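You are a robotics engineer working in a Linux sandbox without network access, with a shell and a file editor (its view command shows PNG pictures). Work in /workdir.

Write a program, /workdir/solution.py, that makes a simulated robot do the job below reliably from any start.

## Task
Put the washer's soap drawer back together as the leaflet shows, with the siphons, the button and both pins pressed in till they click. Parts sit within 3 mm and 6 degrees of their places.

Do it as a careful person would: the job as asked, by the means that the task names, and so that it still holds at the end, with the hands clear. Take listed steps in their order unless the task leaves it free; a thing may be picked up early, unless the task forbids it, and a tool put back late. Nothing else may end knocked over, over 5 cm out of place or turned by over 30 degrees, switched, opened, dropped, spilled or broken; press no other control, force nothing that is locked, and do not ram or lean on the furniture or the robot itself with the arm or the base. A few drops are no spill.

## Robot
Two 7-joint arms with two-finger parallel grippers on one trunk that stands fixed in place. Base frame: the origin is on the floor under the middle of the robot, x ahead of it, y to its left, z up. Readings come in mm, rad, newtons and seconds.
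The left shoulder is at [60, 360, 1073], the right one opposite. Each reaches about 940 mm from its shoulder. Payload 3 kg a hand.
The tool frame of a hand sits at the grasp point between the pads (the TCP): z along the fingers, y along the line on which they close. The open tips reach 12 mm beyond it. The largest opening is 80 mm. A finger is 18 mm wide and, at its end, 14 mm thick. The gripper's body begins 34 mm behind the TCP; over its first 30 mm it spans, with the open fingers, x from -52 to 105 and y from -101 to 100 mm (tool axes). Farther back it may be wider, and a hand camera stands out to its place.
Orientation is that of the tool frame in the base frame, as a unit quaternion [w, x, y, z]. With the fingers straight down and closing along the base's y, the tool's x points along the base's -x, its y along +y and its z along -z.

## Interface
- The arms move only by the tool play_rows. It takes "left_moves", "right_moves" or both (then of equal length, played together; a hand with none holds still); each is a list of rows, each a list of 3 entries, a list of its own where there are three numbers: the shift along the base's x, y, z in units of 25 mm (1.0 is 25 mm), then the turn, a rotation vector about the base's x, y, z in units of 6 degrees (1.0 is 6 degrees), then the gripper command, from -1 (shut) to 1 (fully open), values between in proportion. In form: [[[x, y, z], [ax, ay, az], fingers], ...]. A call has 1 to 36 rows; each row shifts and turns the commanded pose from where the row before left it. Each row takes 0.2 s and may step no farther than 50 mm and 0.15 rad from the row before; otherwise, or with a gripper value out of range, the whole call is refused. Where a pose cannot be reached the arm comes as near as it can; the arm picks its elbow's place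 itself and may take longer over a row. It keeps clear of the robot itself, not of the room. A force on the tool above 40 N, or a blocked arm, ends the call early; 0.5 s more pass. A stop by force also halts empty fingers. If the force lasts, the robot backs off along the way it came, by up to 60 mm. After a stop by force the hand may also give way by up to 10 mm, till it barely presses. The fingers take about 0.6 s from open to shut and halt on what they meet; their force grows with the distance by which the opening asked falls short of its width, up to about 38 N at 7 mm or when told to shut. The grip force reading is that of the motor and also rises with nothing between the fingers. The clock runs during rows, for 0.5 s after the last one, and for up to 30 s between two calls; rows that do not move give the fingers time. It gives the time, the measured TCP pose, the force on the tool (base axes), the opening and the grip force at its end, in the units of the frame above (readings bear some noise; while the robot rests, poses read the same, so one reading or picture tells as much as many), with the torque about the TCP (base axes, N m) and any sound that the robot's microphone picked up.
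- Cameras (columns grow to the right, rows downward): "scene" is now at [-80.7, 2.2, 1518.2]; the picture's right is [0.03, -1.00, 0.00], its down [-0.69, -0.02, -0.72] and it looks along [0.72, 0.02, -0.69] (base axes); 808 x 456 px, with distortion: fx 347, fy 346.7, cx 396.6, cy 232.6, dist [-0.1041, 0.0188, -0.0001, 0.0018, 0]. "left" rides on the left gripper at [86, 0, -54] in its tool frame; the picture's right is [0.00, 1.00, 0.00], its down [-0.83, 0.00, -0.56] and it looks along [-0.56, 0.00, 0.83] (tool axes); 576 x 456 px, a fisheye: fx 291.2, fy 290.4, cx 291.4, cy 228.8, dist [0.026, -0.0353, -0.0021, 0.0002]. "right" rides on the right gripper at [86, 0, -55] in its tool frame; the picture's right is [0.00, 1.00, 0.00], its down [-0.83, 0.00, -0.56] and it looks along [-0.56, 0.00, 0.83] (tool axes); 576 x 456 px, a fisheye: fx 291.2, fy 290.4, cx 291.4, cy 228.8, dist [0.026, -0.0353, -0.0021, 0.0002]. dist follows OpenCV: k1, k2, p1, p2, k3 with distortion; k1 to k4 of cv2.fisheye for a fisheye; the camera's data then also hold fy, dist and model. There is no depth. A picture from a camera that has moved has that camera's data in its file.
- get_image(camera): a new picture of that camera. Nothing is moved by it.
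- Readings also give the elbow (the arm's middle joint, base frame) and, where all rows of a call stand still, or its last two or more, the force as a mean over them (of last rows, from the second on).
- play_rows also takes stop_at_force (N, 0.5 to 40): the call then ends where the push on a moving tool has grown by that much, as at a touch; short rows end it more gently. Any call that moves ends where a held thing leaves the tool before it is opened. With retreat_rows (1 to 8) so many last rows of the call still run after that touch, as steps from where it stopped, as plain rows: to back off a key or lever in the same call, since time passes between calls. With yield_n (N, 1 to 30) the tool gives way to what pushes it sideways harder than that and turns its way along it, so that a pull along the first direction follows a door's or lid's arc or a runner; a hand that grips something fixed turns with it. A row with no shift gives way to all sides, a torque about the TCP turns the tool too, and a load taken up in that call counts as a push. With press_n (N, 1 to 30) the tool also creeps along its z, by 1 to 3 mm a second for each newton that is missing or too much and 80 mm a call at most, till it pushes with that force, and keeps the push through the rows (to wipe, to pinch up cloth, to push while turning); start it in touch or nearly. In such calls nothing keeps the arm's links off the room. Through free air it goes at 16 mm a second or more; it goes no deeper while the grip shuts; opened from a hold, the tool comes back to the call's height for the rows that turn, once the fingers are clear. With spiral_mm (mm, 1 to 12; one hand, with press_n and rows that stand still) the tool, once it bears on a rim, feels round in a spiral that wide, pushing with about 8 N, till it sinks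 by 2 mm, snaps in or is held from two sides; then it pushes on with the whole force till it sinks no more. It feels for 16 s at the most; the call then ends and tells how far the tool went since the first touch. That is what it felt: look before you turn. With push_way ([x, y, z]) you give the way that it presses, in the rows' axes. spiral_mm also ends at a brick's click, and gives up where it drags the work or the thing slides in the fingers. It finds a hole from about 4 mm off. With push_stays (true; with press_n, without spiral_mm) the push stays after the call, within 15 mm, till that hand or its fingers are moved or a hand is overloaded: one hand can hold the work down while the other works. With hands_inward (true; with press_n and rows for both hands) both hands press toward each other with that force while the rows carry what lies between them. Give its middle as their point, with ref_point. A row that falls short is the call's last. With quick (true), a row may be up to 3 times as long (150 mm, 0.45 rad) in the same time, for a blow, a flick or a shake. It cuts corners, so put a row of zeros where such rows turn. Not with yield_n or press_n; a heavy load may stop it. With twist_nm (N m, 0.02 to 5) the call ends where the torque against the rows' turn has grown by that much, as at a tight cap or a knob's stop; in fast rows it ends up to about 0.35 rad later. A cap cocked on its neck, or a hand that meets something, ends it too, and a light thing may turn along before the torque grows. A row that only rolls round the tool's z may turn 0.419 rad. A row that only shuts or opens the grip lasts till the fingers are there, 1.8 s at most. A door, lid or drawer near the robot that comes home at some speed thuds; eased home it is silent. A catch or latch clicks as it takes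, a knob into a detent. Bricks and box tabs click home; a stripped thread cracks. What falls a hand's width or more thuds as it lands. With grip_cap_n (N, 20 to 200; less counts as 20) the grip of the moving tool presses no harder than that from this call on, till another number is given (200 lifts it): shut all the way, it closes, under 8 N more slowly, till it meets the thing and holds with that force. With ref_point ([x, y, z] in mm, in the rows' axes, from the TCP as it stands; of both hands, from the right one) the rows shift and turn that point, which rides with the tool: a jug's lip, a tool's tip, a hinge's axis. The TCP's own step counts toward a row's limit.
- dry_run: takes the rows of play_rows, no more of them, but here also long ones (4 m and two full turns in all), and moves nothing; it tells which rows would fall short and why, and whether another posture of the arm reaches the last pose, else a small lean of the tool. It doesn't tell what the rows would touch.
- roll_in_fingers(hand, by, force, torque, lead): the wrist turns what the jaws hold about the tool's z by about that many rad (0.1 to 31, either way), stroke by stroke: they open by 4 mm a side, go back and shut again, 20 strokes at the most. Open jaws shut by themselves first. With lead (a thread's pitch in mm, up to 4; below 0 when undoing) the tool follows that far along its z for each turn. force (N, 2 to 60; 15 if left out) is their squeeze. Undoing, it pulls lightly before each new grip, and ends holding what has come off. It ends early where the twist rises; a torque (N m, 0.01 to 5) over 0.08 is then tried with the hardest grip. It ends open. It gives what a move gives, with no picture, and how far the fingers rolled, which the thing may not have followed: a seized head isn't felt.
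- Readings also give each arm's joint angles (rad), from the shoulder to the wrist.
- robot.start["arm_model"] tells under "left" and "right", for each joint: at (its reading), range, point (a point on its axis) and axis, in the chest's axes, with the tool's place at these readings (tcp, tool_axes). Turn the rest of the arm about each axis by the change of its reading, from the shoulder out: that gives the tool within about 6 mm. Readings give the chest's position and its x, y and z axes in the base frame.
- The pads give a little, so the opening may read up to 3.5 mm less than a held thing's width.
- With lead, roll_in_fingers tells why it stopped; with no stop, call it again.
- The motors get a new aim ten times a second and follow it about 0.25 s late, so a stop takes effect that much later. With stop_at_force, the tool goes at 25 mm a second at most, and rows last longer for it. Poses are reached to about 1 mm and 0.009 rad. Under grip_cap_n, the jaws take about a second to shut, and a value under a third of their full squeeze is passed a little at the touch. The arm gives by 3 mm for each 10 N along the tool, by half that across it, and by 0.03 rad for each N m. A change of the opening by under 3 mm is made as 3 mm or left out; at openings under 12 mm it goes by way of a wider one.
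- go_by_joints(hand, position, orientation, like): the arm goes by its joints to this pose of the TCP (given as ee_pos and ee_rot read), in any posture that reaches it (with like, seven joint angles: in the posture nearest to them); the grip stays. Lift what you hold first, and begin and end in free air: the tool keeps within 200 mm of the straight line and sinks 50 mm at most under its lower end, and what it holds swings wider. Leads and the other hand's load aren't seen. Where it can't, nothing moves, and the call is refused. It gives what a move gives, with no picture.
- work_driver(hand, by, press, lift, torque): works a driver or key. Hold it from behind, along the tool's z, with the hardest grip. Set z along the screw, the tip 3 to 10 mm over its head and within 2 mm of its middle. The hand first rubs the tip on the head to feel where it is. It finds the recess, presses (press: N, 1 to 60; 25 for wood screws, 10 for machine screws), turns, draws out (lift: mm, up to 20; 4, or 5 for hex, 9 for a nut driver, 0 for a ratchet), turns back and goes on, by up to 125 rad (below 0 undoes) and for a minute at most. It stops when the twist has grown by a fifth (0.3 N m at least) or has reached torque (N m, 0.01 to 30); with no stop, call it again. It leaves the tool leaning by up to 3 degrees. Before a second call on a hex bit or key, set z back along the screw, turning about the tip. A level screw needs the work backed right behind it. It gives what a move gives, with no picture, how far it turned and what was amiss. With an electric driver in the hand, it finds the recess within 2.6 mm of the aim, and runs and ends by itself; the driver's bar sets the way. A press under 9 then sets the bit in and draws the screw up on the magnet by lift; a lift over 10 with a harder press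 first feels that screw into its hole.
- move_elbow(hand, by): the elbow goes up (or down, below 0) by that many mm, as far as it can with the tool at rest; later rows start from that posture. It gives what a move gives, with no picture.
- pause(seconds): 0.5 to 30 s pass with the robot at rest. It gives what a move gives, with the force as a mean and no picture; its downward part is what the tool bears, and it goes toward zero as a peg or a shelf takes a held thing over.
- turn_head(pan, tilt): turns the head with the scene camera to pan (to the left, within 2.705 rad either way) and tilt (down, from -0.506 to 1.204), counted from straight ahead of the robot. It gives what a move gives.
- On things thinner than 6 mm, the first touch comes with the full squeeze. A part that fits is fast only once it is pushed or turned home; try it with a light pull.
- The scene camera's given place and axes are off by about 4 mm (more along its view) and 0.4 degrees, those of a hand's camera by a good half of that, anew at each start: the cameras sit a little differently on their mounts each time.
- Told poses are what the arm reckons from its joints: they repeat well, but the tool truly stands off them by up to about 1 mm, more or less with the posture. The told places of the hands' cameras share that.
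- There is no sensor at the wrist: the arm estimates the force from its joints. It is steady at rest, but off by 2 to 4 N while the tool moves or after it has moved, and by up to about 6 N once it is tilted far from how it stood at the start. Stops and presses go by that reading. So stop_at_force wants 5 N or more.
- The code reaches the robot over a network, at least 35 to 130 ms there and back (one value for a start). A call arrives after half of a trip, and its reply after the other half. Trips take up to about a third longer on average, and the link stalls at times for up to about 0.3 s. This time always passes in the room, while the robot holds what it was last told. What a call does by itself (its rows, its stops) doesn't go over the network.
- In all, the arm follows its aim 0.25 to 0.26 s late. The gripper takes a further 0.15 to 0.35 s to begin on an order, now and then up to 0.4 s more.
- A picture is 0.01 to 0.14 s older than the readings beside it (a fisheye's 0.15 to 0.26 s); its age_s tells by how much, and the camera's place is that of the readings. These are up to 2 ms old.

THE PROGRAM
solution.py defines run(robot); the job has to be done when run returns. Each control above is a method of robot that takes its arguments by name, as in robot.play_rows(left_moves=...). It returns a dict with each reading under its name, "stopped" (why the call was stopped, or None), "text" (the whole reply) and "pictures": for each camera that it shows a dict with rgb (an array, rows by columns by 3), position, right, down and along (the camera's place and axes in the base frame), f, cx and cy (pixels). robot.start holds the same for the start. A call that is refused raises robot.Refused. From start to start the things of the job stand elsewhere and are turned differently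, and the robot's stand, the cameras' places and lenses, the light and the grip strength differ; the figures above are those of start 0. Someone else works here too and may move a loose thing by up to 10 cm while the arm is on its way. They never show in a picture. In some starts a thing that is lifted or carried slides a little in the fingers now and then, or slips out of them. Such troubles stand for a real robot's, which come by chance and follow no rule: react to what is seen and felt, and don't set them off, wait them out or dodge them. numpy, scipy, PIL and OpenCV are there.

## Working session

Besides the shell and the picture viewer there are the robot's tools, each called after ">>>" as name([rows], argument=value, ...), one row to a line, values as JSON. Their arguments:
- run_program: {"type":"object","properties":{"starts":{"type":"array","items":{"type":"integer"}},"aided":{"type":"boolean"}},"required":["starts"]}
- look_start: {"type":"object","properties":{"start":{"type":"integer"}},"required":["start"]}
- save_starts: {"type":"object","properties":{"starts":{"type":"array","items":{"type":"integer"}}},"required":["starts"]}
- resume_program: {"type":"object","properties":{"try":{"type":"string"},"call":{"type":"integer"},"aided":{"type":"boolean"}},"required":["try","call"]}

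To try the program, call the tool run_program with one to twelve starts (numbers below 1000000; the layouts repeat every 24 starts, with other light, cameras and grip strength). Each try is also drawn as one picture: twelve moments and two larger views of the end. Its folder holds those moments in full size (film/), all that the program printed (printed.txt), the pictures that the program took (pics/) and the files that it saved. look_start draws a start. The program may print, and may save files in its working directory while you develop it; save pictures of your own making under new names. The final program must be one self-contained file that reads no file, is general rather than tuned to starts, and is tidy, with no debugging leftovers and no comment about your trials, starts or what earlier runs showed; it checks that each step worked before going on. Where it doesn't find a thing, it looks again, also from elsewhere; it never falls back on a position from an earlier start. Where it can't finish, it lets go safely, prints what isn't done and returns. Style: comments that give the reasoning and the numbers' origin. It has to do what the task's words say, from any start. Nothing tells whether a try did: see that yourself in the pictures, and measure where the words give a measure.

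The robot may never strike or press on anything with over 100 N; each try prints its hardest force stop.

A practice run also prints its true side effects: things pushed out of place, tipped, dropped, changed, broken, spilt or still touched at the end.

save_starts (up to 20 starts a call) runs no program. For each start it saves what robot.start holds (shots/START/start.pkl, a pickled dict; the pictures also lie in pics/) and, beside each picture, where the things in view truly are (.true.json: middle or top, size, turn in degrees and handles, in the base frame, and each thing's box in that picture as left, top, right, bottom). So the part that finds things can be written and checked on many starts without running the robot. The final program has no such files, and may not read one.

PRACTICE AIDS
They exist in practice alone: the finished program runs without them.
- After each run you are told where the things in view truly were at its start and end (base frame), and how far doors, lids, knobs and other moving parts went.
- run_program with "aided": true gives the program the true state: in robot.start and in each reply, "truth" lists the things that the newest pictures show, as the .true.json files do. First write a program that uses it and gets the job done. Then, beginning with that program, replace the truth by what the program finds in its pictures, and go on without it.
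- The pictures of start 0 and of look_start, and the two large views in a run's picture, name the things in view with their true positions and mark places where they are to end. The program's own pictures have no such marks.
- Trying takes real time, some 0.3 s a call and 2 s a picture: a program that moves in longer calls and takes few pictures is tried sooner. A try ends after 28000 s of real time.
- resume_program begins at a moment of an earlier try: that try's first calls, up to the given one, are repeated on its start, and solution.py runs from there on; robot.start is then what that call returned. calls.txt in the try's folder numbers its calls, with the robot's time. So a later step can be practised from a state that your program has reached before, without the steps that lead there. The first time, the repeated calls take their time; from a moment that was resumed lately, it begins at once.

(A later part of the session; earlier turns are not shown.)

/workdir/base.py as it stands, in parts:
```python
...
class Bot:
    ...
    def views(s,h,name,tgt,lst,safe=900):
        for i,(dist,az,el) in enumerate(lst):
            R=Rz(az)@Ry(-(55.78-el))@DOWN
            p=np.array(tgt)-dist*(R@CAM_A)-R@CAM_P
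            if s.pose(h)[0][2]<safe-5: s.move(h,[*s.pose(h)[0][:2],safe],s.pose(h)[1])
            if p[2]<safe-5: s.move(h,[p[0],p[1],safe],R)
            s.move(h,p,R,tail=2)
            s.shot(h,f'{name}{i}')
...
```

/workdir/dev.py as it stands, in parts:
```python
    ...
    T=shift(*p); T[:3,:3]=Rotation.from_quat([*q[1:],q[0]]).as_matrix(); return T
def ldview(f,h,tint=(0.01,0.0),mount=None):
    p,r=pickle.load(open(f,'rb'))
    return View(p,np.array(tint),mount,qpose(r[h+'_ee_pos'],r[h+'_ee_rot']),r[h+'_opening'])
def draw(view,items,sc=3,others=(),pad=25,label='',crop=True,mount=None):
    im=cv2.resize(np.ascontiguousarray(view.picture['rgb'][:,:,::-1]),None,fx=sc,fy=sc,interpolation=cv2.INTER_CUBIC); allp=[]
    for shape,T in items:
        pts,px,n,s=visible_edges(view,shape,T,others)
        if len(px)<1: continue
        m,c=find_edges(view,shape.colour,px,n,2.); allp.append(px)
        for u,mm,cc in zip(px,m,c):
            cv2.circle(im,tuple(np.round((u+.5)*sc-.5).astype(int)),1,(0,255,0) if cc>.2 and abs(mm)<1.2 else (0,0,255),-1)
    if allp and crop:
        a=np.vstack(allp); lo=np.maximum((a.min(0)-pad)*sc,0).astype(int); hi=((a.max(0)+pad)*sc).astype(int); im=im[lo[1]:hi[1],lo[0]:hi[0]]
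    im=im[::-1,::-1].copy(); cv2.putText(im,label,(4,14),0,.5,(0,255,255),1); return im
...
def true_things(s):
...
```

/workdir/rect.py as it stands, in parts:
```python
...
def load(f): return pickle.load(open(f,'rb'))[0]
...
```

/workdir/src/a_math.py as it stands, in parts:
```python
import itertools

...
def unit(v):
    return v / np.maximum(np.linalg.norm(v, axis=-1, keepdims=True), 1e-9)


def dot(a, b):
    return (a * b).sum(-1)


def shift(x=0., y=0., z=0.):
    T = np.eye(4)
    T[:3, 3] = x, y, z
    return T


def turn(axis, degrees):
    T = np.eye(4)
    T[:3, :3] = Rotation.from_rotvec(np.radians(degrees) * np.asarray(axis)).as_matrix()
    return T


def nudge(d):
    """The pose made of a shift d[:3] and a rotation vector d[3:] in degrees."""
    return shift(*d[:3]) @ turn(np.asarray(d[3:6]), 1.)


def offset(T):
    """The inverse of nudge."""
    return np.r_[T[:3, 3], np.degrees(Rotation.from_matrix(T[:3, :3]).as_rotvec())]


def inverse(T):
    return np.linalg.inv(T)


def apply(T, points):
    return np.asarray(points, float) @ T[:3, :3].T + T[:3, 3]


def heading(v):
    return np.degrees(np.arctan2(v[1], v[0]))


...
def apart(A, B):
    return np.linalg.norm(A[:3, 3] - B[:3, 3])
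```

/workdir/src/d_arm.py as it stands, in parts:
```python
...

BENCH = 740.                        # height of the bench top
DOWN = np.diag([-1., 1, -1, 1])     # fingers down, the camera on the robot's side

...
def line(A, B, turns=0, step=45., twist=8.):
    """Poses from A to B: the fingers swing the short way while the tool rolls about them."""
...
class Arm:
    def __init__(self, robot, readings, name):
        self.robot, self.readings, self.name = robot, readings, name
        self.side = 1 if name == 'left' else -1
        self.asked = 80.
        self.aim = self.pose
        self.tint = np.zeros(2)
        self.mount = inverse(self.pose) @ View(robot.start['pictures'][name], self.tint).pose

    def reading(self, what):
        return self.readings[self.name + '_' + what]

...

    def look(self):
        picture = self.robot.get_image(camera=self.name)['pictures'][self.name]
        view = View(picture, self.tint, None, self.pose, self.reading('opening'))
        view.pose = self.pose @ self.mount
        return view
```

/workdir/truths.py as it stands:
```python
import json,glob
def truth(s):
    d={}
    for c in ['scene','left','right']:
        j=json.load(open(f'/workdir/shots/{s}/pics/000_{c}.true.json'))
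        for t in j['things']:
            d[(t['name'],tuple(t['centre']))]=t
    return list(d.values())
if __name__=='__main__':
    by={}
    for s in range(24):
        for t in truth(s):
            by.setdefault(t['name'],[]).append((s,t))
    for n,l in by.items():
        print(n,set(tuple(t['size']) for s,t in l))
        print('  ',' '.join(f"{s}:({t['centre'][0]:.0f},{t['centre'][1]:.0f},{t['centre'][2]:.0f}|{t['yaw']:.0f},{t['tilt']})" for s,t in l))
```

View /workdir/tmp/a.png

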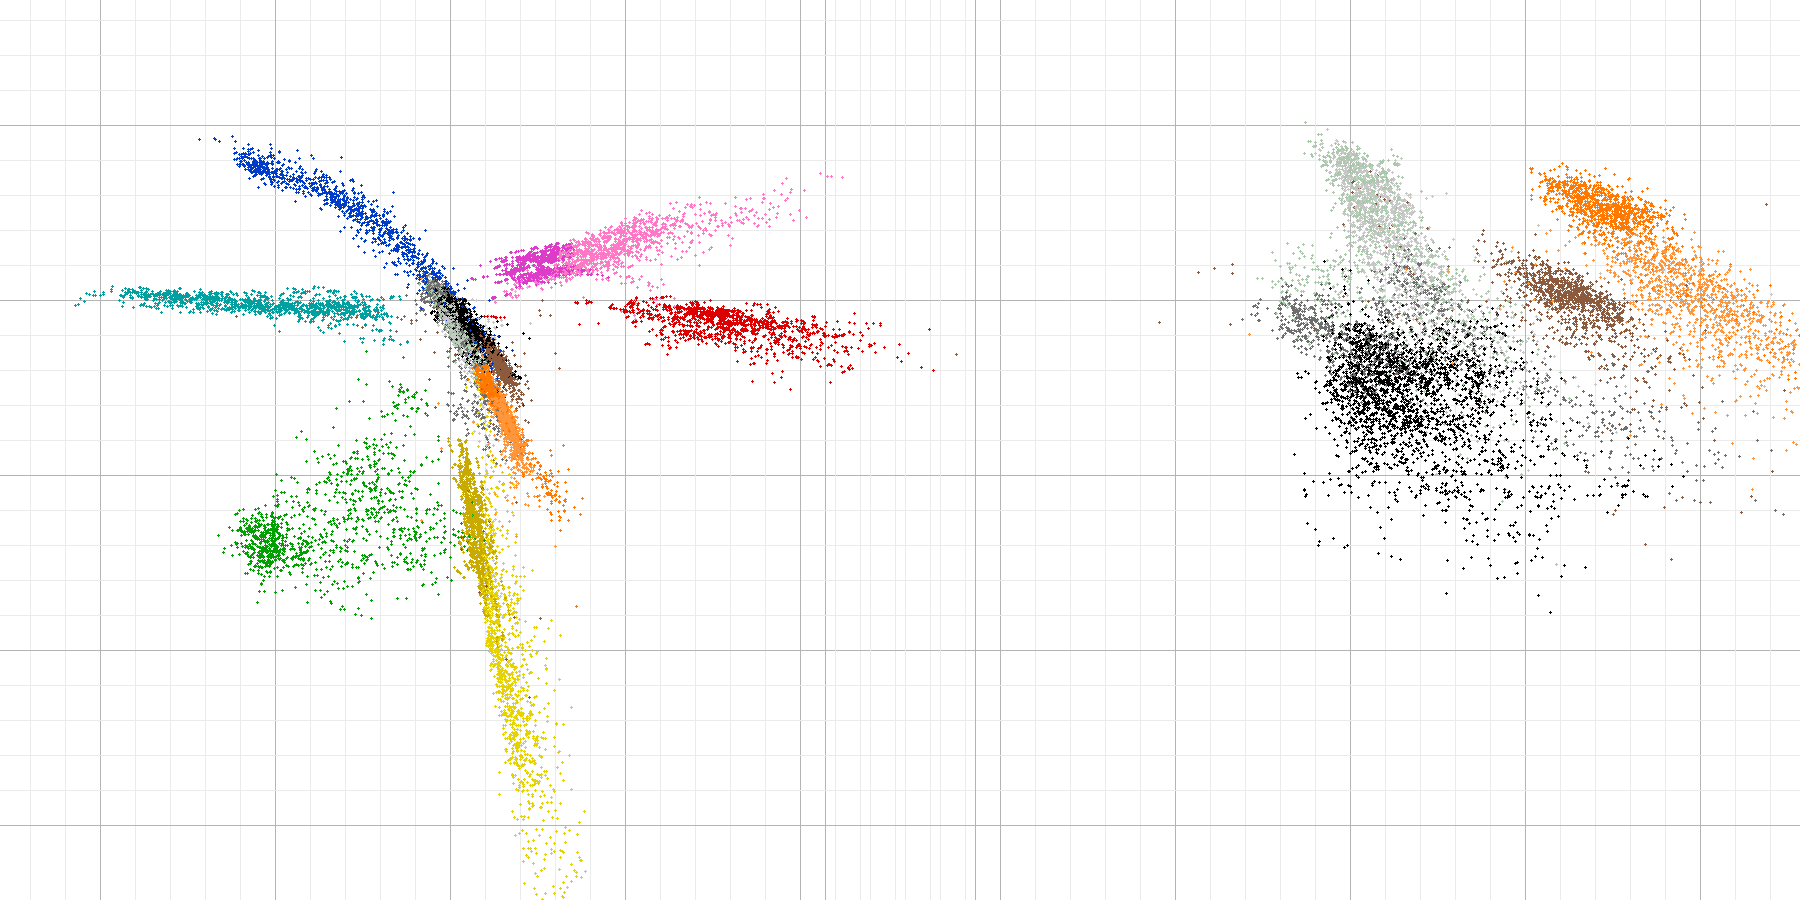

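```bash
cd /workdir && cat > src/b_shapes.py <<'EOF'
# -------------------------------------------------------------------- shapes
# The sizes were measured in close pictures of the parts. Each shape has its origin in the
# middle of its underside and z up, as it stands in the finished drawer.

def corners(box, radius=0.):
    """The corners of a box (x0, x1, y0, y1, z0, z1), rounded off with this radius."""
    b = np.reshape(box, (3, 2)).astype(float)
    points = np.array(list(itertools.product(*(b + [radius, -radius]))))
    if not radius:
        return points
    ways = unit(np.array([w for w in itertools.product((0., 1.), repeat=3) if any(w)]))
    return np.vstack([p + radius * ways * np.sign(p - b.mean(1)) for p in points])


def circle(x, y, z, radius, n=24):
    a = np.arange(n) * 2 * np.pi / n
    return np.c_[x + radius * np.cos(a), y + radius * np.sin(a), np.full(n, float(z))]


def turned(*profile):
    """A convex turned piece from (radius, height) pairs."""
    return np.vstack([circle(0, 0, z, r) for r, z in profile])


def outline(z, *points):
    return np.array([(x, y, z) for x, y in points + points[:1]], float)


def window(x0, x1, y0, y1, z):
    return outline(z, (x0, y0), (x0, y1), (x1, y1), (x1, y0))


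def hole(x, y, z, radius):
    return circle(x, y, z, radius, 16)[np.arange(0, -17, -1)]


class Shape:
    """boxes: what it hides and what a hand would hit. pieces: convex point sets that give its
    silhouette. rims: further edges, with the bright or coloured face on their left.
    rests: how it can lie on the bench. repeat: the turn after which it looks the same."""

    def __init__(self, kind, colour, boxes, pieces=None, rims=(), rests=(np.eye(4),), repeat=360):
        self.kind, self.colour, self.rims, self.repeat = kind, colour, rims, repeat
        self.boxes = np.array(boxes, float).reshape(-1, 3, 2)
        self.pieces = [corners(b) for b in boxes] if pieces is None else pieces
        self.points = np.vstack(self.pieces or rims)
        self.middle = (self.points.min(0) + self.points.max(0)) / 2
        self.radius = np.linalg.norm(self.points - self.middle, axis=1).max()
        self.rests = [self.grounded(R @ shift(*-self.middle), 0) for R in rests]

    def grounded(self, T, level):
        """The pose T raised or lowered till the shape touches that level."""
        return shift(z=level - apply(T, self.points)[:, 2].min()) @ T


def plate_shape(colour, shoulder, tab, top):
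    return Shape('plate', colour, [(-1.5, 1.5, -37, 37, 0, shoulder), (-1.5, 1.5, -tab, tab, shoulder, top)],
                 rests=[turn(Y, 90)])


def cup_shape(colour):
    rounded = np.array([np.r_[np.sign(c[:2]) * (27, 21) + c[:2], z]
                        for c in circle(1e-6, 1e-6, 0, 4, 16) for z in (0.3, 43.7)])
    return Shape('cup', colour, [(-31, 31, -25, 25, 0, 44)], [rounded], repeat=180)


def peg_shape(colour, shank, head, lean):
    """shank and head are profiles for turned; lean is how it lies on its side."""
    (r, length), (R, top) = max(shank), (max(head)[0], head[-1][1])
    return Shape('peg', colour, [(-r, r, -r, r, 0, length), (-R, R, -R, R, length, top)],
                 [turned(*shank, (r, length + 2)), turned(*head)], rests=[turn(Y, lean)])


def siphon_shape(colour):
    return peg_shape(colour, [(8.5, 0), (9, .6), (9, 40)], [(9, 40), (11.5, 42.4), (11.5, 52.6), (10.1, 54)], 86.5)


PIN = peg_shape('black', [(1.7, 0), (3, 2.5), (3, 20)], [(8, 20.1), (8, 31.8), (6.8, 33)], 92)
RIM = 56   # height of the body's top
SHAPES = {
    'body': Shape(
        'body', 'white', [(-115, 115, -68, 68, 0, RIM), (115, 122, -20, 20, 0, 50)], None,
        [outline(RIM, (115, -68), (115, 68), (-115, 68), (-115, 10), (95, 10), (95, -65), (-115, -65), (-115, -68)),
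         window(-64, 0, 13, 65, RIM), window(4, 68, 13, 65, RIM),
         hole(-98.5, 39, RIM, 4.6), hole(105, 42, RIM, 3.7), hole(105, -42, RIM, 3.7)]),
    'leaflet': Shape('stand', 'white', [(-4, 0, -210, 210, 0, 297), (0, 60, -200, 200, 20, 250)],
                     [corners((-1, 0, -210, 210, 0, 297))], rests=[turn(Y, 27)]),
    'front': Shape(
        'front', 'white', [(3, 11, -76, 76, 0, 70), (-25, 3, -54, 54, 56, 60), (11, 25, -46, 46, 22, 40),
                           (-5, 3, -28, 28, 0, 56)],
        [corners((3, 11, -76, 76, 0, 70), 2.5), corners((-25, 3, -54, 54, 56, 60)), corners((11, 25, -46, 46, 22, 40))],
        [hole(-15.5, 42, 60, 4), hole(-15.5, -42, 60, 4)]),
    'draining block': Shape('stand', 'wood', [(-75, 75, -45, 45, 0, 22)], repeat=180),
    'pin holder': Shape('stand', 'wood', [(-22, 22, -68, 68, 0, 24)], repeat=180),
    'divider': plate_shape('green', 50, 22, 65),
    'gate': plate_shape('blue', 46, 16, 66),
    'strainer': plate_shape('grey', 50, 13, 64),
    'bleach cup': cup_shape('yellow'),
    'softener cup': cup_shape('pink'),
    'cover': Shape(
        'cover', 'teal', [(-86, 86, 20, 27, 0, 3), (-86, 86, -27, -20, 0, 3), (66, 86, -27, 27, 0, 3),
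                          (-86, -66, -27, 27, 0, 3), (-6, 6, -20, 20, 0, 18)], None,
        [hole(78, 0, 3, 3.7), hole(-78, 0, 3, 3.7)], repeat=180),
    'bleach siphon': siphon_shape('yellow'),
    'softener siphon': siphon_shape('pink'),
    'button': peg_shape('red', [(2.3, 0), (4, 2.5), (4, 16)], [(11, 16.1), (11, 27.7), (9.7, 29)], 91),
    'first pin': PIN,
    'second pin': PIN,
}


def hand_boxes(opening):
    """The gripper in its tool frame: fingers, body, the box on its back, camera, wrist."""
    g = opening / 2
    boxes = [(-9, 9, g, g + 14.5, -6, 12), (-10, 10, g + 8, g + 21, -14, -6), (-11, 11, g + 12, g + 27, -34, -14)]
    boxes += [(x0, x1, -y1, -y0, z0, z1) for x0, x1, y0, y1, z0, z1 in boxes]
    return np.array(boxes + [(-23, 23, -101, 101, -50, -34), (-32, 32, -104, 104, -110, -50),
                             (-52, -23, -21, 21, -92, -48), (72, 106, -13, 13, -78, -45),
                             (23, 72, -6, 6, -100, -68), (-55, 55, -55, 55, -250, -100)], float).reshape(-1, 3, 2)


def pad_shape(opening):
    """The edges of the two black finger pads as the hand's own camera sees them."""
    g = opening / 2
    lines = [np.array([(9, g + .5, 9.5), (9, g + 9.3, 9.5), (9, g + 9.3, -5.5)]),
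             np.array([(8, g + 8, -5.5), (-9, g + 8, -5.5), (-9, g + 1, -5.5)])]
    return Shape('pads', 'dark', [], [], [l[::-1] for l in lines] + [l * [1, -1, 1] for l in lines])


EOF
cat > src/c_view.py <<'EOF'
# ------------------------------------------------------------------ pictures

BENCH = 740.                            # height of the bench top
BENCH_CHROMA = np.array([.14, -.18])    # its log R/G and log B/G where white things have about 0


def ramp(v, zero, one):
    return np.clip((v - zero) / (one - zero), 0, 1)


class View:
    """A fisheye picture taken from the pose tool @ mount. white is the camera's colour of a
    neutral thing (log R/G, log B/G) and its usual log brightness of the bench."""

    def __init__(self, picture, tool, mount, opening, white):
        self.picture, self.tool, self.opening, self.white = picture, tool, opening, white
        self.pose = tool @ mount
        rgb = np.asarray(picture['rgb'], np.float32)
        self.rgb = cv2.GaussianBlur(rgb, (0, 0), .6)
        self.linear = cv2.GaussianBlur((rgb / 255) ** 2.2, (0, 0), .6)   # edges are unbiased in linear light
        self.size = np.array(rgb.shape[1::-1])
        self.maps = {}

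    @property
    def eye(self):
        return self.pose[:3, 3]

    def project(self, points, pose=None):
        pose = self.pose if pose is None else pose
        c = (points - pose[:3, 3]) @ pose[:3, :3]
        p = self.picture
        r = np.hypot(c[..., 0], c[..., 1])
        t = np.minimum(np.arctan2(r, c[..., 2]), 1.45)
        s = t * np.polyval([*p['dist'][3::-1], 1], t * t) / np.maximum(r, 1e-9)
        return np.stack([p['cx'] + p['f'] * s * c[..., 0], p['cy'] + p['fy'] * s * c[..., 1]], -1)

    def inside(self, pixels, border=6):
        """True for pixels in the frame and in the lens's lit circle, whose radius is 1.02 f."""
        p = self.picture
        lit = np.hypot(pixels[..., 0] - p['cx'], pixels[..., 1] - p['cy']) < 1.02 * p['f'] - border
        return lit & ((pixels > border) & (pixels < self.size - border)).all(-1)

    def sees(self, points, others=(), grow=1.):
        """True for points in the picture that neither the hand nor the others (boxes, pose) hide."""
        ok = self.inside(self.project(points))
        for boxes, pose in [(hand_boxes(self.opening)[:8], self.tool), *others]:
            ok[ok] = ~hidden(self.eye, points[ok], pose, boxes, grow)
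        return ok

    def sample(self, image, pixels):
        u = pixels.astype(np.float32)
        return cv2.remap(image, u[..., 0], u[..., 1], cv2.INTER_LINEAR, borderMode=cv2.BORDER_REPLICATE)

    def tones(self):
        """Log brightness over the bench's, and the chroma log R/G and log B/G."""
        if 'tones' not in self.maps:
            log = np.log(self.rgb + 4)
            a, b = log[..., 0] - log[..., 1] - self.white[0], log[..., 2] - log[..., 1] - self.white[1]
            light = log.mean(-1)
            bench = np.hypot(a - BENCH_CHROMA[0], b - BENCH_CHROMA[1]) < .06
            level = np.median(light[bench]) if bench.mean() > .05 else self.white[2]
            self.maps['tones'] = light - level, a, b
        return self.maps['tones']

    def colour(self, name):
        """How much each pixel looks like this colour, 0 to 1. The limits lie between the tones
        measured on the parts, in sun and shade, and those of the bench, whose a - b is 0.32."""
        if name not in self.maps:
            light, a, b = self.tones()
            neutral = ramp(a - b, .24, .14) * ramp(np.hypot(a, b), .25, .17)
            self.maps[name] = {
                'bright': lambda: ramp(light, -1.5, 1.2),
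                'dark': lambda: ramp(light, .3, -2.),
                'white': lambda: neutral * ramp(light, -.6, -.15),
                'grey': lambda: ramp(a - b, .28, .16) * ramp(np.hypot(a, b), .3, .2) * ramp(light, .45, .2),
                'black': lambda: ramp(a - b, .33, .18) * ramp(np.hypot(a, b), .3, .2) * ramp(light, .05, -.35),
                'wood': lambda: ramp(a - b + .3 * light, .36, .46) * ramp(-b - 2.3 * a, .2, .1) * ramp(b, -.15, -.2),
                'yellow': lambda: ramp(-b - 2.3 * a, .08, .3) * ramp(b, -.25, -.4) * ramp(a, -.06, 0),
                'pink': lambda: ramp(a + b, .06, .22) * ramp(b - .1 * a, -.05, 0) * ramp(a, .03, .12),
                'red': lambda: ramp(a, .28, .5) * ramp(b - .1 * a, -.01, -.06) * ramp(b, -.35, -.25),
                'teal': lambda: ramp(a, -.06, -.22) * ramp(np.abs(b) + .2 * a, .08, .03),
                'blue': lambda: ramp(b - a, .05, .25) * ramp(b + .3 * a, 0, .06) * ramp(a, .05, -.02),
                'green': lambda: ramp(a, .02, -.12) * ramp(b, -.14, -.26),
            }[name]().astype(np.float32)
        return self.maps[name]


def hidden(eye, points, T, boxes, grow=0.):
    """True for points that the boxes at the pose T hide from the eye."""
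    start = (eye - T[:3, 3]) @ T[:3, :3]
    way = (points - eye) @ T[:3, :3]
    way[np.abs(way) < 1e-9] = 1e-9
    lo, hi = ((boxes[:, :, k] + g - start) / way[:, None] for k, g in ((0, -grow), (1, grow)))
    near, far = np.minimum(lo, hi).max(-1), np.maximum(lo, hi).min(-1)
    return ((near < far) & (near < 1) & (far > 0)).any(1)


def cross(a, b):
    return a[..., [1, 2, 0]] * b[..., [2, 0, 1]] - a[..., [2, 0, 1]] * b[..., [1, 2, 0]]


def along_line(line, step):
    """Points at even steps along a polyline, each with its direction. The 0.6 mm on either
    side of a sharp corner are left out, since blur rounds the corner."""
    sides = line[1:] - line[:-1]
    lengths = np.linalg.norm(sides, axis=1)
    ways, ends = unit(sides), np.cumsum(lengths)
    s = np.arange(step / 2, ends[-1], step)
    i = np.searchsorted(ends, s)
    left, gone = ends[i] - s, s - ends[i] + lengths[i]
    sharp = dot(ways, np.roll(ways, 1, 0)) < .5
    keep = ~(sharp[i] & (gone < .6) | np.roll(sharp, -1)[i] & (left < .6))
    return (line[i] + gone[:, None] * ways[i])[keep], ways[i][keep]


def silhouette(shape, eye, step):
    """Points on the shape's outline as seen from the eye, all in the shape's frame, and for
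    each the direction that leads out of the outline."""
    loops, walls, points, outward = [], [], [], []
    for piece in shape.pieces:
        rays = unit(piece - eye)
        ahead = unit(rays.mean(0))
        u = unit(cross(ahead, np.eye(3)[np.argmin(np.abs(ahead))]))
        flat = rays @ np.array([u, cross(ahead, u)]).T / np.maximum(rays @ ahead, .02)[:, None]
        order = cv2.convexHull(flat.astype(np.float32), returnPoints=False)[:, 0]
        order = np.append(order, order[0])
        loops.append(piece[order])
        walls.append(unit(cross(rays[order[1:]], rays[order[:-1]])))
    for i, loop in enumerate(loops):
        p, way = along_line(loop, step)
        out = unit(cross(way, p - eye))
        free = np.ones(len(p), bool)
        for wall in walls[:i] + walls[i + 1:]:
            free &= ((p + .8 * out - eye) @ wall.T).max(1) > 0
        points.append(p[free])
        outward.append(out[free])
    return np.vstack(points), np.vstack(outward)


def rim_points(shape, rim, eye, step):
    """The like of silhouette for one of the shape's rims."""
    p, way = along_line(rim, min(step, np.linalg.norm(np.ptp(rim, axis=0)) / 5))
    free = ~hidden(eye, p + .3 * unit(eye - p) + .1 * Z, np.eye(4), shape.boxes, -.2)
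    return p[free], unit(cross(p - eye, way))[free]


def visible_edges(view, shape, T, others):
    """The edge points of a shape at T that can be seen: the points (own frame), their pixels,
    their outward normals in the picture and the pixels per mm along those."""
    eye = (view.eye - T[:3, 3]) @ T[:3, :3]
    step = np.clip(np.linalg.norm(eye - shape.middle) / 90, 1, 3) * max(1, shape.radius / 80)
    edges = [rim_points(shape, rim, eye, step) for rim in shape.rims]
    if shape.pieces and shape.kind != 'body':   # the body's foot is blurred by its shadow
        edges.append(silhouette(shape, eye, step))
    points, outward = (np.vstack(e) for e in zip(*edges))
    if shape.kind != 'pads':
        ok = view.sees(apply(T, points), others, 1.2)
        points, outward = points[ok], outward[ok]
    pixels = view.project(apply(T, points))
    way = view.project(apply(T, points + .2 * unit(cross(outward, points - eye)))) - pixels
    normals = unit(way[:, ::-1] * [1, -1])
    scale = dot(view.project(apply(T, points + .2 * outward)) - pixels, normals) / .2
    return points, pixels, normals * np.sign(scale)[:, None], np.abs(scale)


def find_edges(view, colour, pixels, normals, reach):
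    """For each pixel the signed distance along its normal to the best step within reach that
    has the colour on its inner side, and how clear that step is (0 for none)."""
    s = np.arange(-np.ceil(reach) - 3, np.ceil(reach) + 3.1, .5)
    across = normals[:, ::-1] * [1, -1]
    lines = [pixels[:, None] + s[:, None] * normals[:, None] + t * across[:, None] for t in (-1, 0, 1)]
    profile = lambda image: sum(view.sample(image, u) for u in lines) / 3
    at = lambda a, k: a[:, 6 + k:len(s) - 6 + k]
    rgb, linear, like = profile(view.rgb), profile(view.linear), profile(view.colour(colour))
    step = np.linalg.norm(at(rgb, 1) - at(rgb, -1), axis=-1)
    slope = [np.linalg.norm(at(linear, k + 1) - at(linear, k - 1), axis=-1) for k in (-1, 0, 1)]
    contrast = np.maximum(at(like, -3), at(like, -5)) - (at(like, 3) + at(like, 5)) / 2
    if colour in ('white', 'black', 'dark'):   # these also stand out by brightness alone
        shade = profile(view.colour('bright' if colour == 'white' else 'dark'))
        contrast = np.maximum(contrast, 8 * (at(shade, -2) - at(shade, 2)) * ramp(at(like, -3), .1, .4))
    clear = (slope[1] >= slope[0]) * (slope[1] > slope[2]) * ramp(contrast, .1, .5) * ramp(step, 2, 9)
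    best = np.argmax(clear * np.minimum(step, 40) ** .5 * np.exp(-(s[6:-6] / reach) ** 2), 1)
    lo, mid, hi, clear = (g[np.arange(len(best)), best] for g in (*slope, clear))
    return s[6:-6][best] + np.clip(.25 * (hi - lo) / np.maximum(2 * mid - lo - hi, 1e-9), -.25, .25), clear


# share: the part of the visible edge found where it should be; count: the edge points visible;
# mount: the correction to the camera's pose.
Fit = namedtuple('Fit', 'pose share count mount')
FIXED = (0,) * 6
ON_BENCH = (30, 30, .7, 0, 0, 30)


def fit(views, shape, T, others=(), free=ON_BENCH, frame=None, reach=6., mount_free=FIXED):
    """Move a shape till its edges lie on those in the views. free is how far each of the six
    ways of nudge may be off (0 holds it), in the frame given, by default the base's axes at
    the shape's middle. mount_free does the same for the camera. reach is how far off the
    edges may be at first."""
    frame = shift(*apply(T, shape.middle)) if frame is None else frame
    local = inverse(frame) @ T
    prior = np.r_[free, mount_free, .2].astype(float)   # last: blur may grow a shape by 0.2 px
    used = np.flatnonzero(prior)
    x, share, count = np.zeros(13), 0., 0
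    place = lambda v: frame @ nudge(v[:6]) @ local
    for mm in [reach * .6 ** k for k in range(8) if reach * .6 ** k > 1.] + [1., .7, .5]:
        terms = []
        here, moved = place(x), {k: x + .05 * np.eye(13)[k] for k in used[:-1]}
        moved = {k: (place(v), nudge(v[6:12])) for k, v in moved.items()}
        for view in views:
            view.pose, rest = view.pose @ nudge(x[6:12]), view.pose
            points, pixels, normals, scale = visible_edges(view, shape, here, others)
            view.pose = rest
            if len(points) < 4:
                continue
            px = np.clip(mm * np.median(scale), 1.5, 25)
            miss, clear = find_edges(view, shape.colour, pixels, normals, 1.3 * px)
            J = np.ones((len(points), 13))
            for k, (there, mount) in moved.items():
                J[:, k] = dot(view.project(apply(there, points), rest @ mount) - pixels, normals) / .05
            terms.append((J[:, used], miss - x[12], clear, np.full(len(miss), .4 * px)))
        if not terms:
            return Fit(T, 0., 0, np.eye(4))
        J, miss, clear, spread = (np.concatenate(a) for a in zip(*terms))
        move = np.zeros(len(used))
        for _ in range(4):   # Cauchy weights; neighbouring points err alike, hence the 0.3
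            w = .3 * clear / (1 + ((miss - J @ move) / spread) ** 2) / spread ** 2
            move = np.linalg.solve(J.T @ (J * w[:, None]) + np.diag(prior[used] ** -2),
                                   J.T @ (w * miss) - x[used] / prior[used] ** 2)
        x[used] += move
        share, count = np.mean((clear > .2) & (np.abs(miss - J @ move) < 2 * spread)), len(miss)
    return Fit(place(x), share, count, nudge(x[6:12]))


def contrast(views, shape, T, others, shifts=np.zeros((1, 3)), margin=0.):
    """How much more of the shape's colour lies just inside its outline than outside (up to 1),
    for each small shift of T. A mostly hidden outline counts for less."""
    total, seen, most = np.zeros(len(shifts)), 0, 1
    middle = apply(T, shape.middle)
    for view in views:
        eye = (view.eye - T[:3, 3]) @ T[:3, :3]
        points, outward = silhouette(shape, eye, shape.radius / 9)
        blur = np.linalg.norm(eye - shape.middle) / 200   # 1.5 px
        ok = view.sees(apply(T, points + blur * outward), others)
        most = max(most, len(ok))
        if ok.any():
            moves = view.project(middle + shifts) - view.project(middle)
            inner, outer = (view.sample(view.colour(shape.colour),
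                                        view.project(apply(T, (points + d * outward)[ok])) + moves[:, None])
                            for d in (-np.clip(margin, blur, 3), max(margin, 1.3 * blur)))
            total += (inner - outer).sum(1)
            seen += ok.sum()
    return total / max(seen, .6 * most)


def colour_peaks(views, shape, others, near, radius):
    """The places within radius of near where the views agree most on the shape's colour."""
    cell = np.clip(shape.radius / 8, 3, 8)
    axis = np.arange(-radius, radius + 1, cell)
    grid = np.stack(np.broadcast_arrays(near[0] + axis[:, None], near[1] + axis,
                                        BENCH + apply(shape.rests[0], shape.middle)[2]), -1)
    total, seen = np.zeros(grid.shape[:2]), np.zeros(grid.shape[:2])
    for view in views:
        free = np.ones(view.size[::-1], np.float32)
        for boxes, pose in [(hand_boxes(view.opening)[:8], view.tool), *others]:
            for box in boxes:
                c = apply(pose, corners(box + [-2, 2]))
                pixels = view.project((c[:, None] + c).reshape(-1, 3) / 2)   # the fisheye bends the edges
                if view.inside(pixels, -60).any():
                    cv2.fillConvexPoly(free, cv2.convexHull(pixels.astype(np.int32)), 0)
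        pixels = view.project(grid)
        weight = view.inside(pixels) * view.sample(free, pixels)
        total += weight * view.sample(view.colour(shape.colour), pixels)
        seen += weight
    spread = min(shape.radius / 3, 35) / cell
    level = cv2.GaussianBlur(total / (seen + .3), (0, 0), spread)
    peaks = (level >= cv2.dilate(level, np.ones((int(3 * spread) | 1,) * 2))) & (level > max(.03, .25 * level.max()))
    return grid[peaks][np.argsort(-level[peaks])[:6]]


def best_views(views, point, others, count=3):
    """The nearest few of the views that show this point or its surroundings."""
    around = point + circle(0, 0, 0, 25, 6)
    worth = [v.sees(around, others).mean() / np.linalg.norm(v.eye - point) ** 2 for v in views]
    return [views[i] for i in np.argsort(worth)[::-1][:count] if worth[i] > 0]


def search(views, shape, others, near, radius):
    """Look for a shape lying on the bench. Returns the best score (0 to 1) and its pose."""
    margin = np.clip(shape.radius / 12, 2, 12)
    steps = np.arange(-8, 9) * margin * .8
    shifts = np.array(list(itertools.product(steps, steps, [0])))
    guesses = []
    for place in colour_peaks(views, shape, others, near, radius):
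        close = [o for o in others if np.linalg.norm(o[1][:3, 3] - place) < shape.radius + 330]
        best = best_views(views, place, close)
        for rest, yaw in itertools.product(shape.rests, np.arange(0, shape.repeat, 15 if shape.radius < 60 else 7.5)):
            T = shift(*place[:2], BENCH) @ turn(Z, yaw) @ rest
            scores = contrast(best, shape, T, close, shifts, margin)
            guesses.append((scores.max(), shift(*shifts[scores.argmax()]) @ T, close))
    found, tried = [(0., None)], []
    for score, T, close in sorted(guesses, key=lambda g: -g[0]):
        if len(tried) == 4 or score < .5 * found[0][0]:
            break
        if all(apart(T, t) > 3 * margin or np.linalg.norm(offset(inverse(t) @ T)[3:]) > 25 for t in tried):
            tried.append(T)
            best = best_views(views, apply(T, shape.middle), close)
            result = fit(best, shape, T, close, reach=1.5 * margin)
            found.append((np.sqrt(result.share * max(0, contrast(best, shape, result.pose, close)[0])), result.pose))
            found.sort(key=lambda f: -f[0])
    return found[0]


EOF
sed -i 's/^import itertools$/import itertools\nfrom collections import namedtuple/' src/a_math.py
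python - <<'EOF'
s=open('/workdir/src/d_arm.py').read()
s=s.replace("BENCH = 740.                        # height of the bench top\n","")
s=s.replace("""        self.tint = np.zeros(2)
        self.mount = inverse(self.pose) @ View(robot.start['pictures'][name], self.tint).pose
""","""        self.white = np.array([0, 0, 4.7])
        self.mount = None

    def calibrate(self, picture):
        \"\"\"The camera sits a few mm off its told place. The finger pads in its picture show by
        how much, and right where it matters.\"\"\"
        told = shift(*picture['position'])
        told[:3, :3] = Rotation.from_matrix(np.array([picture[k] for k in ('right', 'down', 'along')]).T).as_matrix()
        self.mount = inverse(self.pose) @ told
        result = fit([self.view(picture)], pad_shape(self.reading('opening')), self.pose, free=FIXED,
                     reach=7, mount_free=(3, 3, 4, .05, .05, .3))
        self.mount = self.mount @ result.mount
        return result.share
""")
a=s.index("    def look(self):")
s=s[:a]+'''    def view(self, picture):
        return View(picture, self.pose, self.mount, self.reading('opening'), self.white)

    def look(self):
        return self.view(self.robot.get_image(camera=self.name)['pictures'][self.name])

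    def balance(self, views):
        """Take the camera's colour cast from the bench, which fills most of these views' middle."""
        grid = np.array(list(itertools.product(range(560, 860, 10), range(-350, 351, 10), [BENCH])))
        log = np.log(np.vstack([v.sample(v.rgb, v.project(grid)[None])[0][v.sees(grid)] for v in views]) + 4)
        tones = np.c_[log[:, [0, 2]] - log[:, 1:2], log.mean(1)]
        usual = np.linalg.norm(tones[:, :2] - np.median(tones[:, :2], 0), axis=1) < .1
        self.white[:] = np.median(tones[usual], 0) - np.r_[BENCH_CHROMA, 0]
        for view in views:
            view.maps.clear()


'''
open('/workdir/src/d_arm.py','w').write(s)
s=open('/workdir/dev.py').read()
a=s.index('def ldview'); b=s.index('def draw')
s=s[:a]+'''class FakeRobot: pass
def arms_of(s):
    st=pickle.load(open(f'/workdir/shots/{s%24}/start.pkl','rb')); r=FakeRobot(); r.start=st; A={}
    for h in ('left','right'):
        A[h]=Arm(r,dict(st),h); A[h].share=A[h].calibrate(st['pictures'][h])
        A[h].survey=[ldview(f'/workdir/sv/{s%24}/{h}{i}.pkl',A[h]) for i in range(4)]; A[h].balance(A[h].survey)
    return A
def ldview(f,arm):
    p,r=pickle.load(open(f,'rb')); arm.readings.update(r); v=arm.view(p); v.r=r; return v
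'''+s[b:]
open('/workdir/dev.py','w').write(s)
EOF
cat > t13.py <<'EOF'
from dev import *
for s in map(int,sys.argv[1:]):
    t0=time.time(); A=arms_of(s); V=A['left'].survey+A['right'].survey; TT=true_things(s); known={}; out=[]
    for n,sh in SHAPES.items():
        if sh.kind=='plate': continue
        t=time.time(); sc,T=search(V,sh,list(known.values()),(750,40),640)
        if T is None: out.append(f'{n} NONE'); continue
        known[n]=(sh.boxes,T); m=apply(T,sh.middle)
        c=[TT[k]['centre'] for k in (('pin 1','pin 2') if 'pin' in n and n!='pin holder' else (n,)) if k in TT]
        e=min([np.linalg.norm((m-k)[:2]) for k in c]) if c else -1
        dy=((heading(T[:3,0])-TT[n]['yaw']-90*(n=='leaflet'))+sh.repeat/2)%sh.repeat-sh.repeat/2 if n in TT and sh.kind!='peg' else 0
        out.append(f"{n[:3]}{n[-3:] if ' ' in n else ''} {sc:.2f}"+(f" E{e:.0f}/{dy:.0f}" if e>3 or abs(dy)>3 else ''))
    print(s,f'{time.time()-t0:.0f}s',' | '.join(out),flush=True); pickle.dump(known,open(f'tmp/known{s}.pkl','wb'))
EOF
export OMP_NUM_THREADS=1 OPENBLAS_NUM_THREADS=1; python t13.py 0 13 15
```

```text
0 9s bod 0.71 | lea 0.13 E119/168 | fro 0.74 E3/-1 | draock 0.73 | pinder 0.63 E3/-0 | blecup 0.82 | sofcup 0.78 | cov 0.71 | blehon 0.67 E4/0 | sofhon 0.77 | but 0.77 | firpin 0.34 E886/0 | secpin 0.29 E882/0
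13 10s bod 0.93 | lea 0.16 E162/-177 | fro 0.76 | draock 0.84 | pinder 0.76 | blecup 0.84 | sofcup 0.52 E2/8 | cov 0.92 | blehon 0.70 | sofhon 0.86 | but 0.59 | firpin 0.69 | secpin 0.64
15 9s bod 0.88 | lea 0.88 E27/0 | fro 0.94 | draock 0.68 | pinder 0.81 | blecup 0.83 | sofcup 0.61 | cov 0.91 | blehon 0.79 | sofhon 0.85 | but 0.82 | firpin 0.78 | secpin 0.71
```

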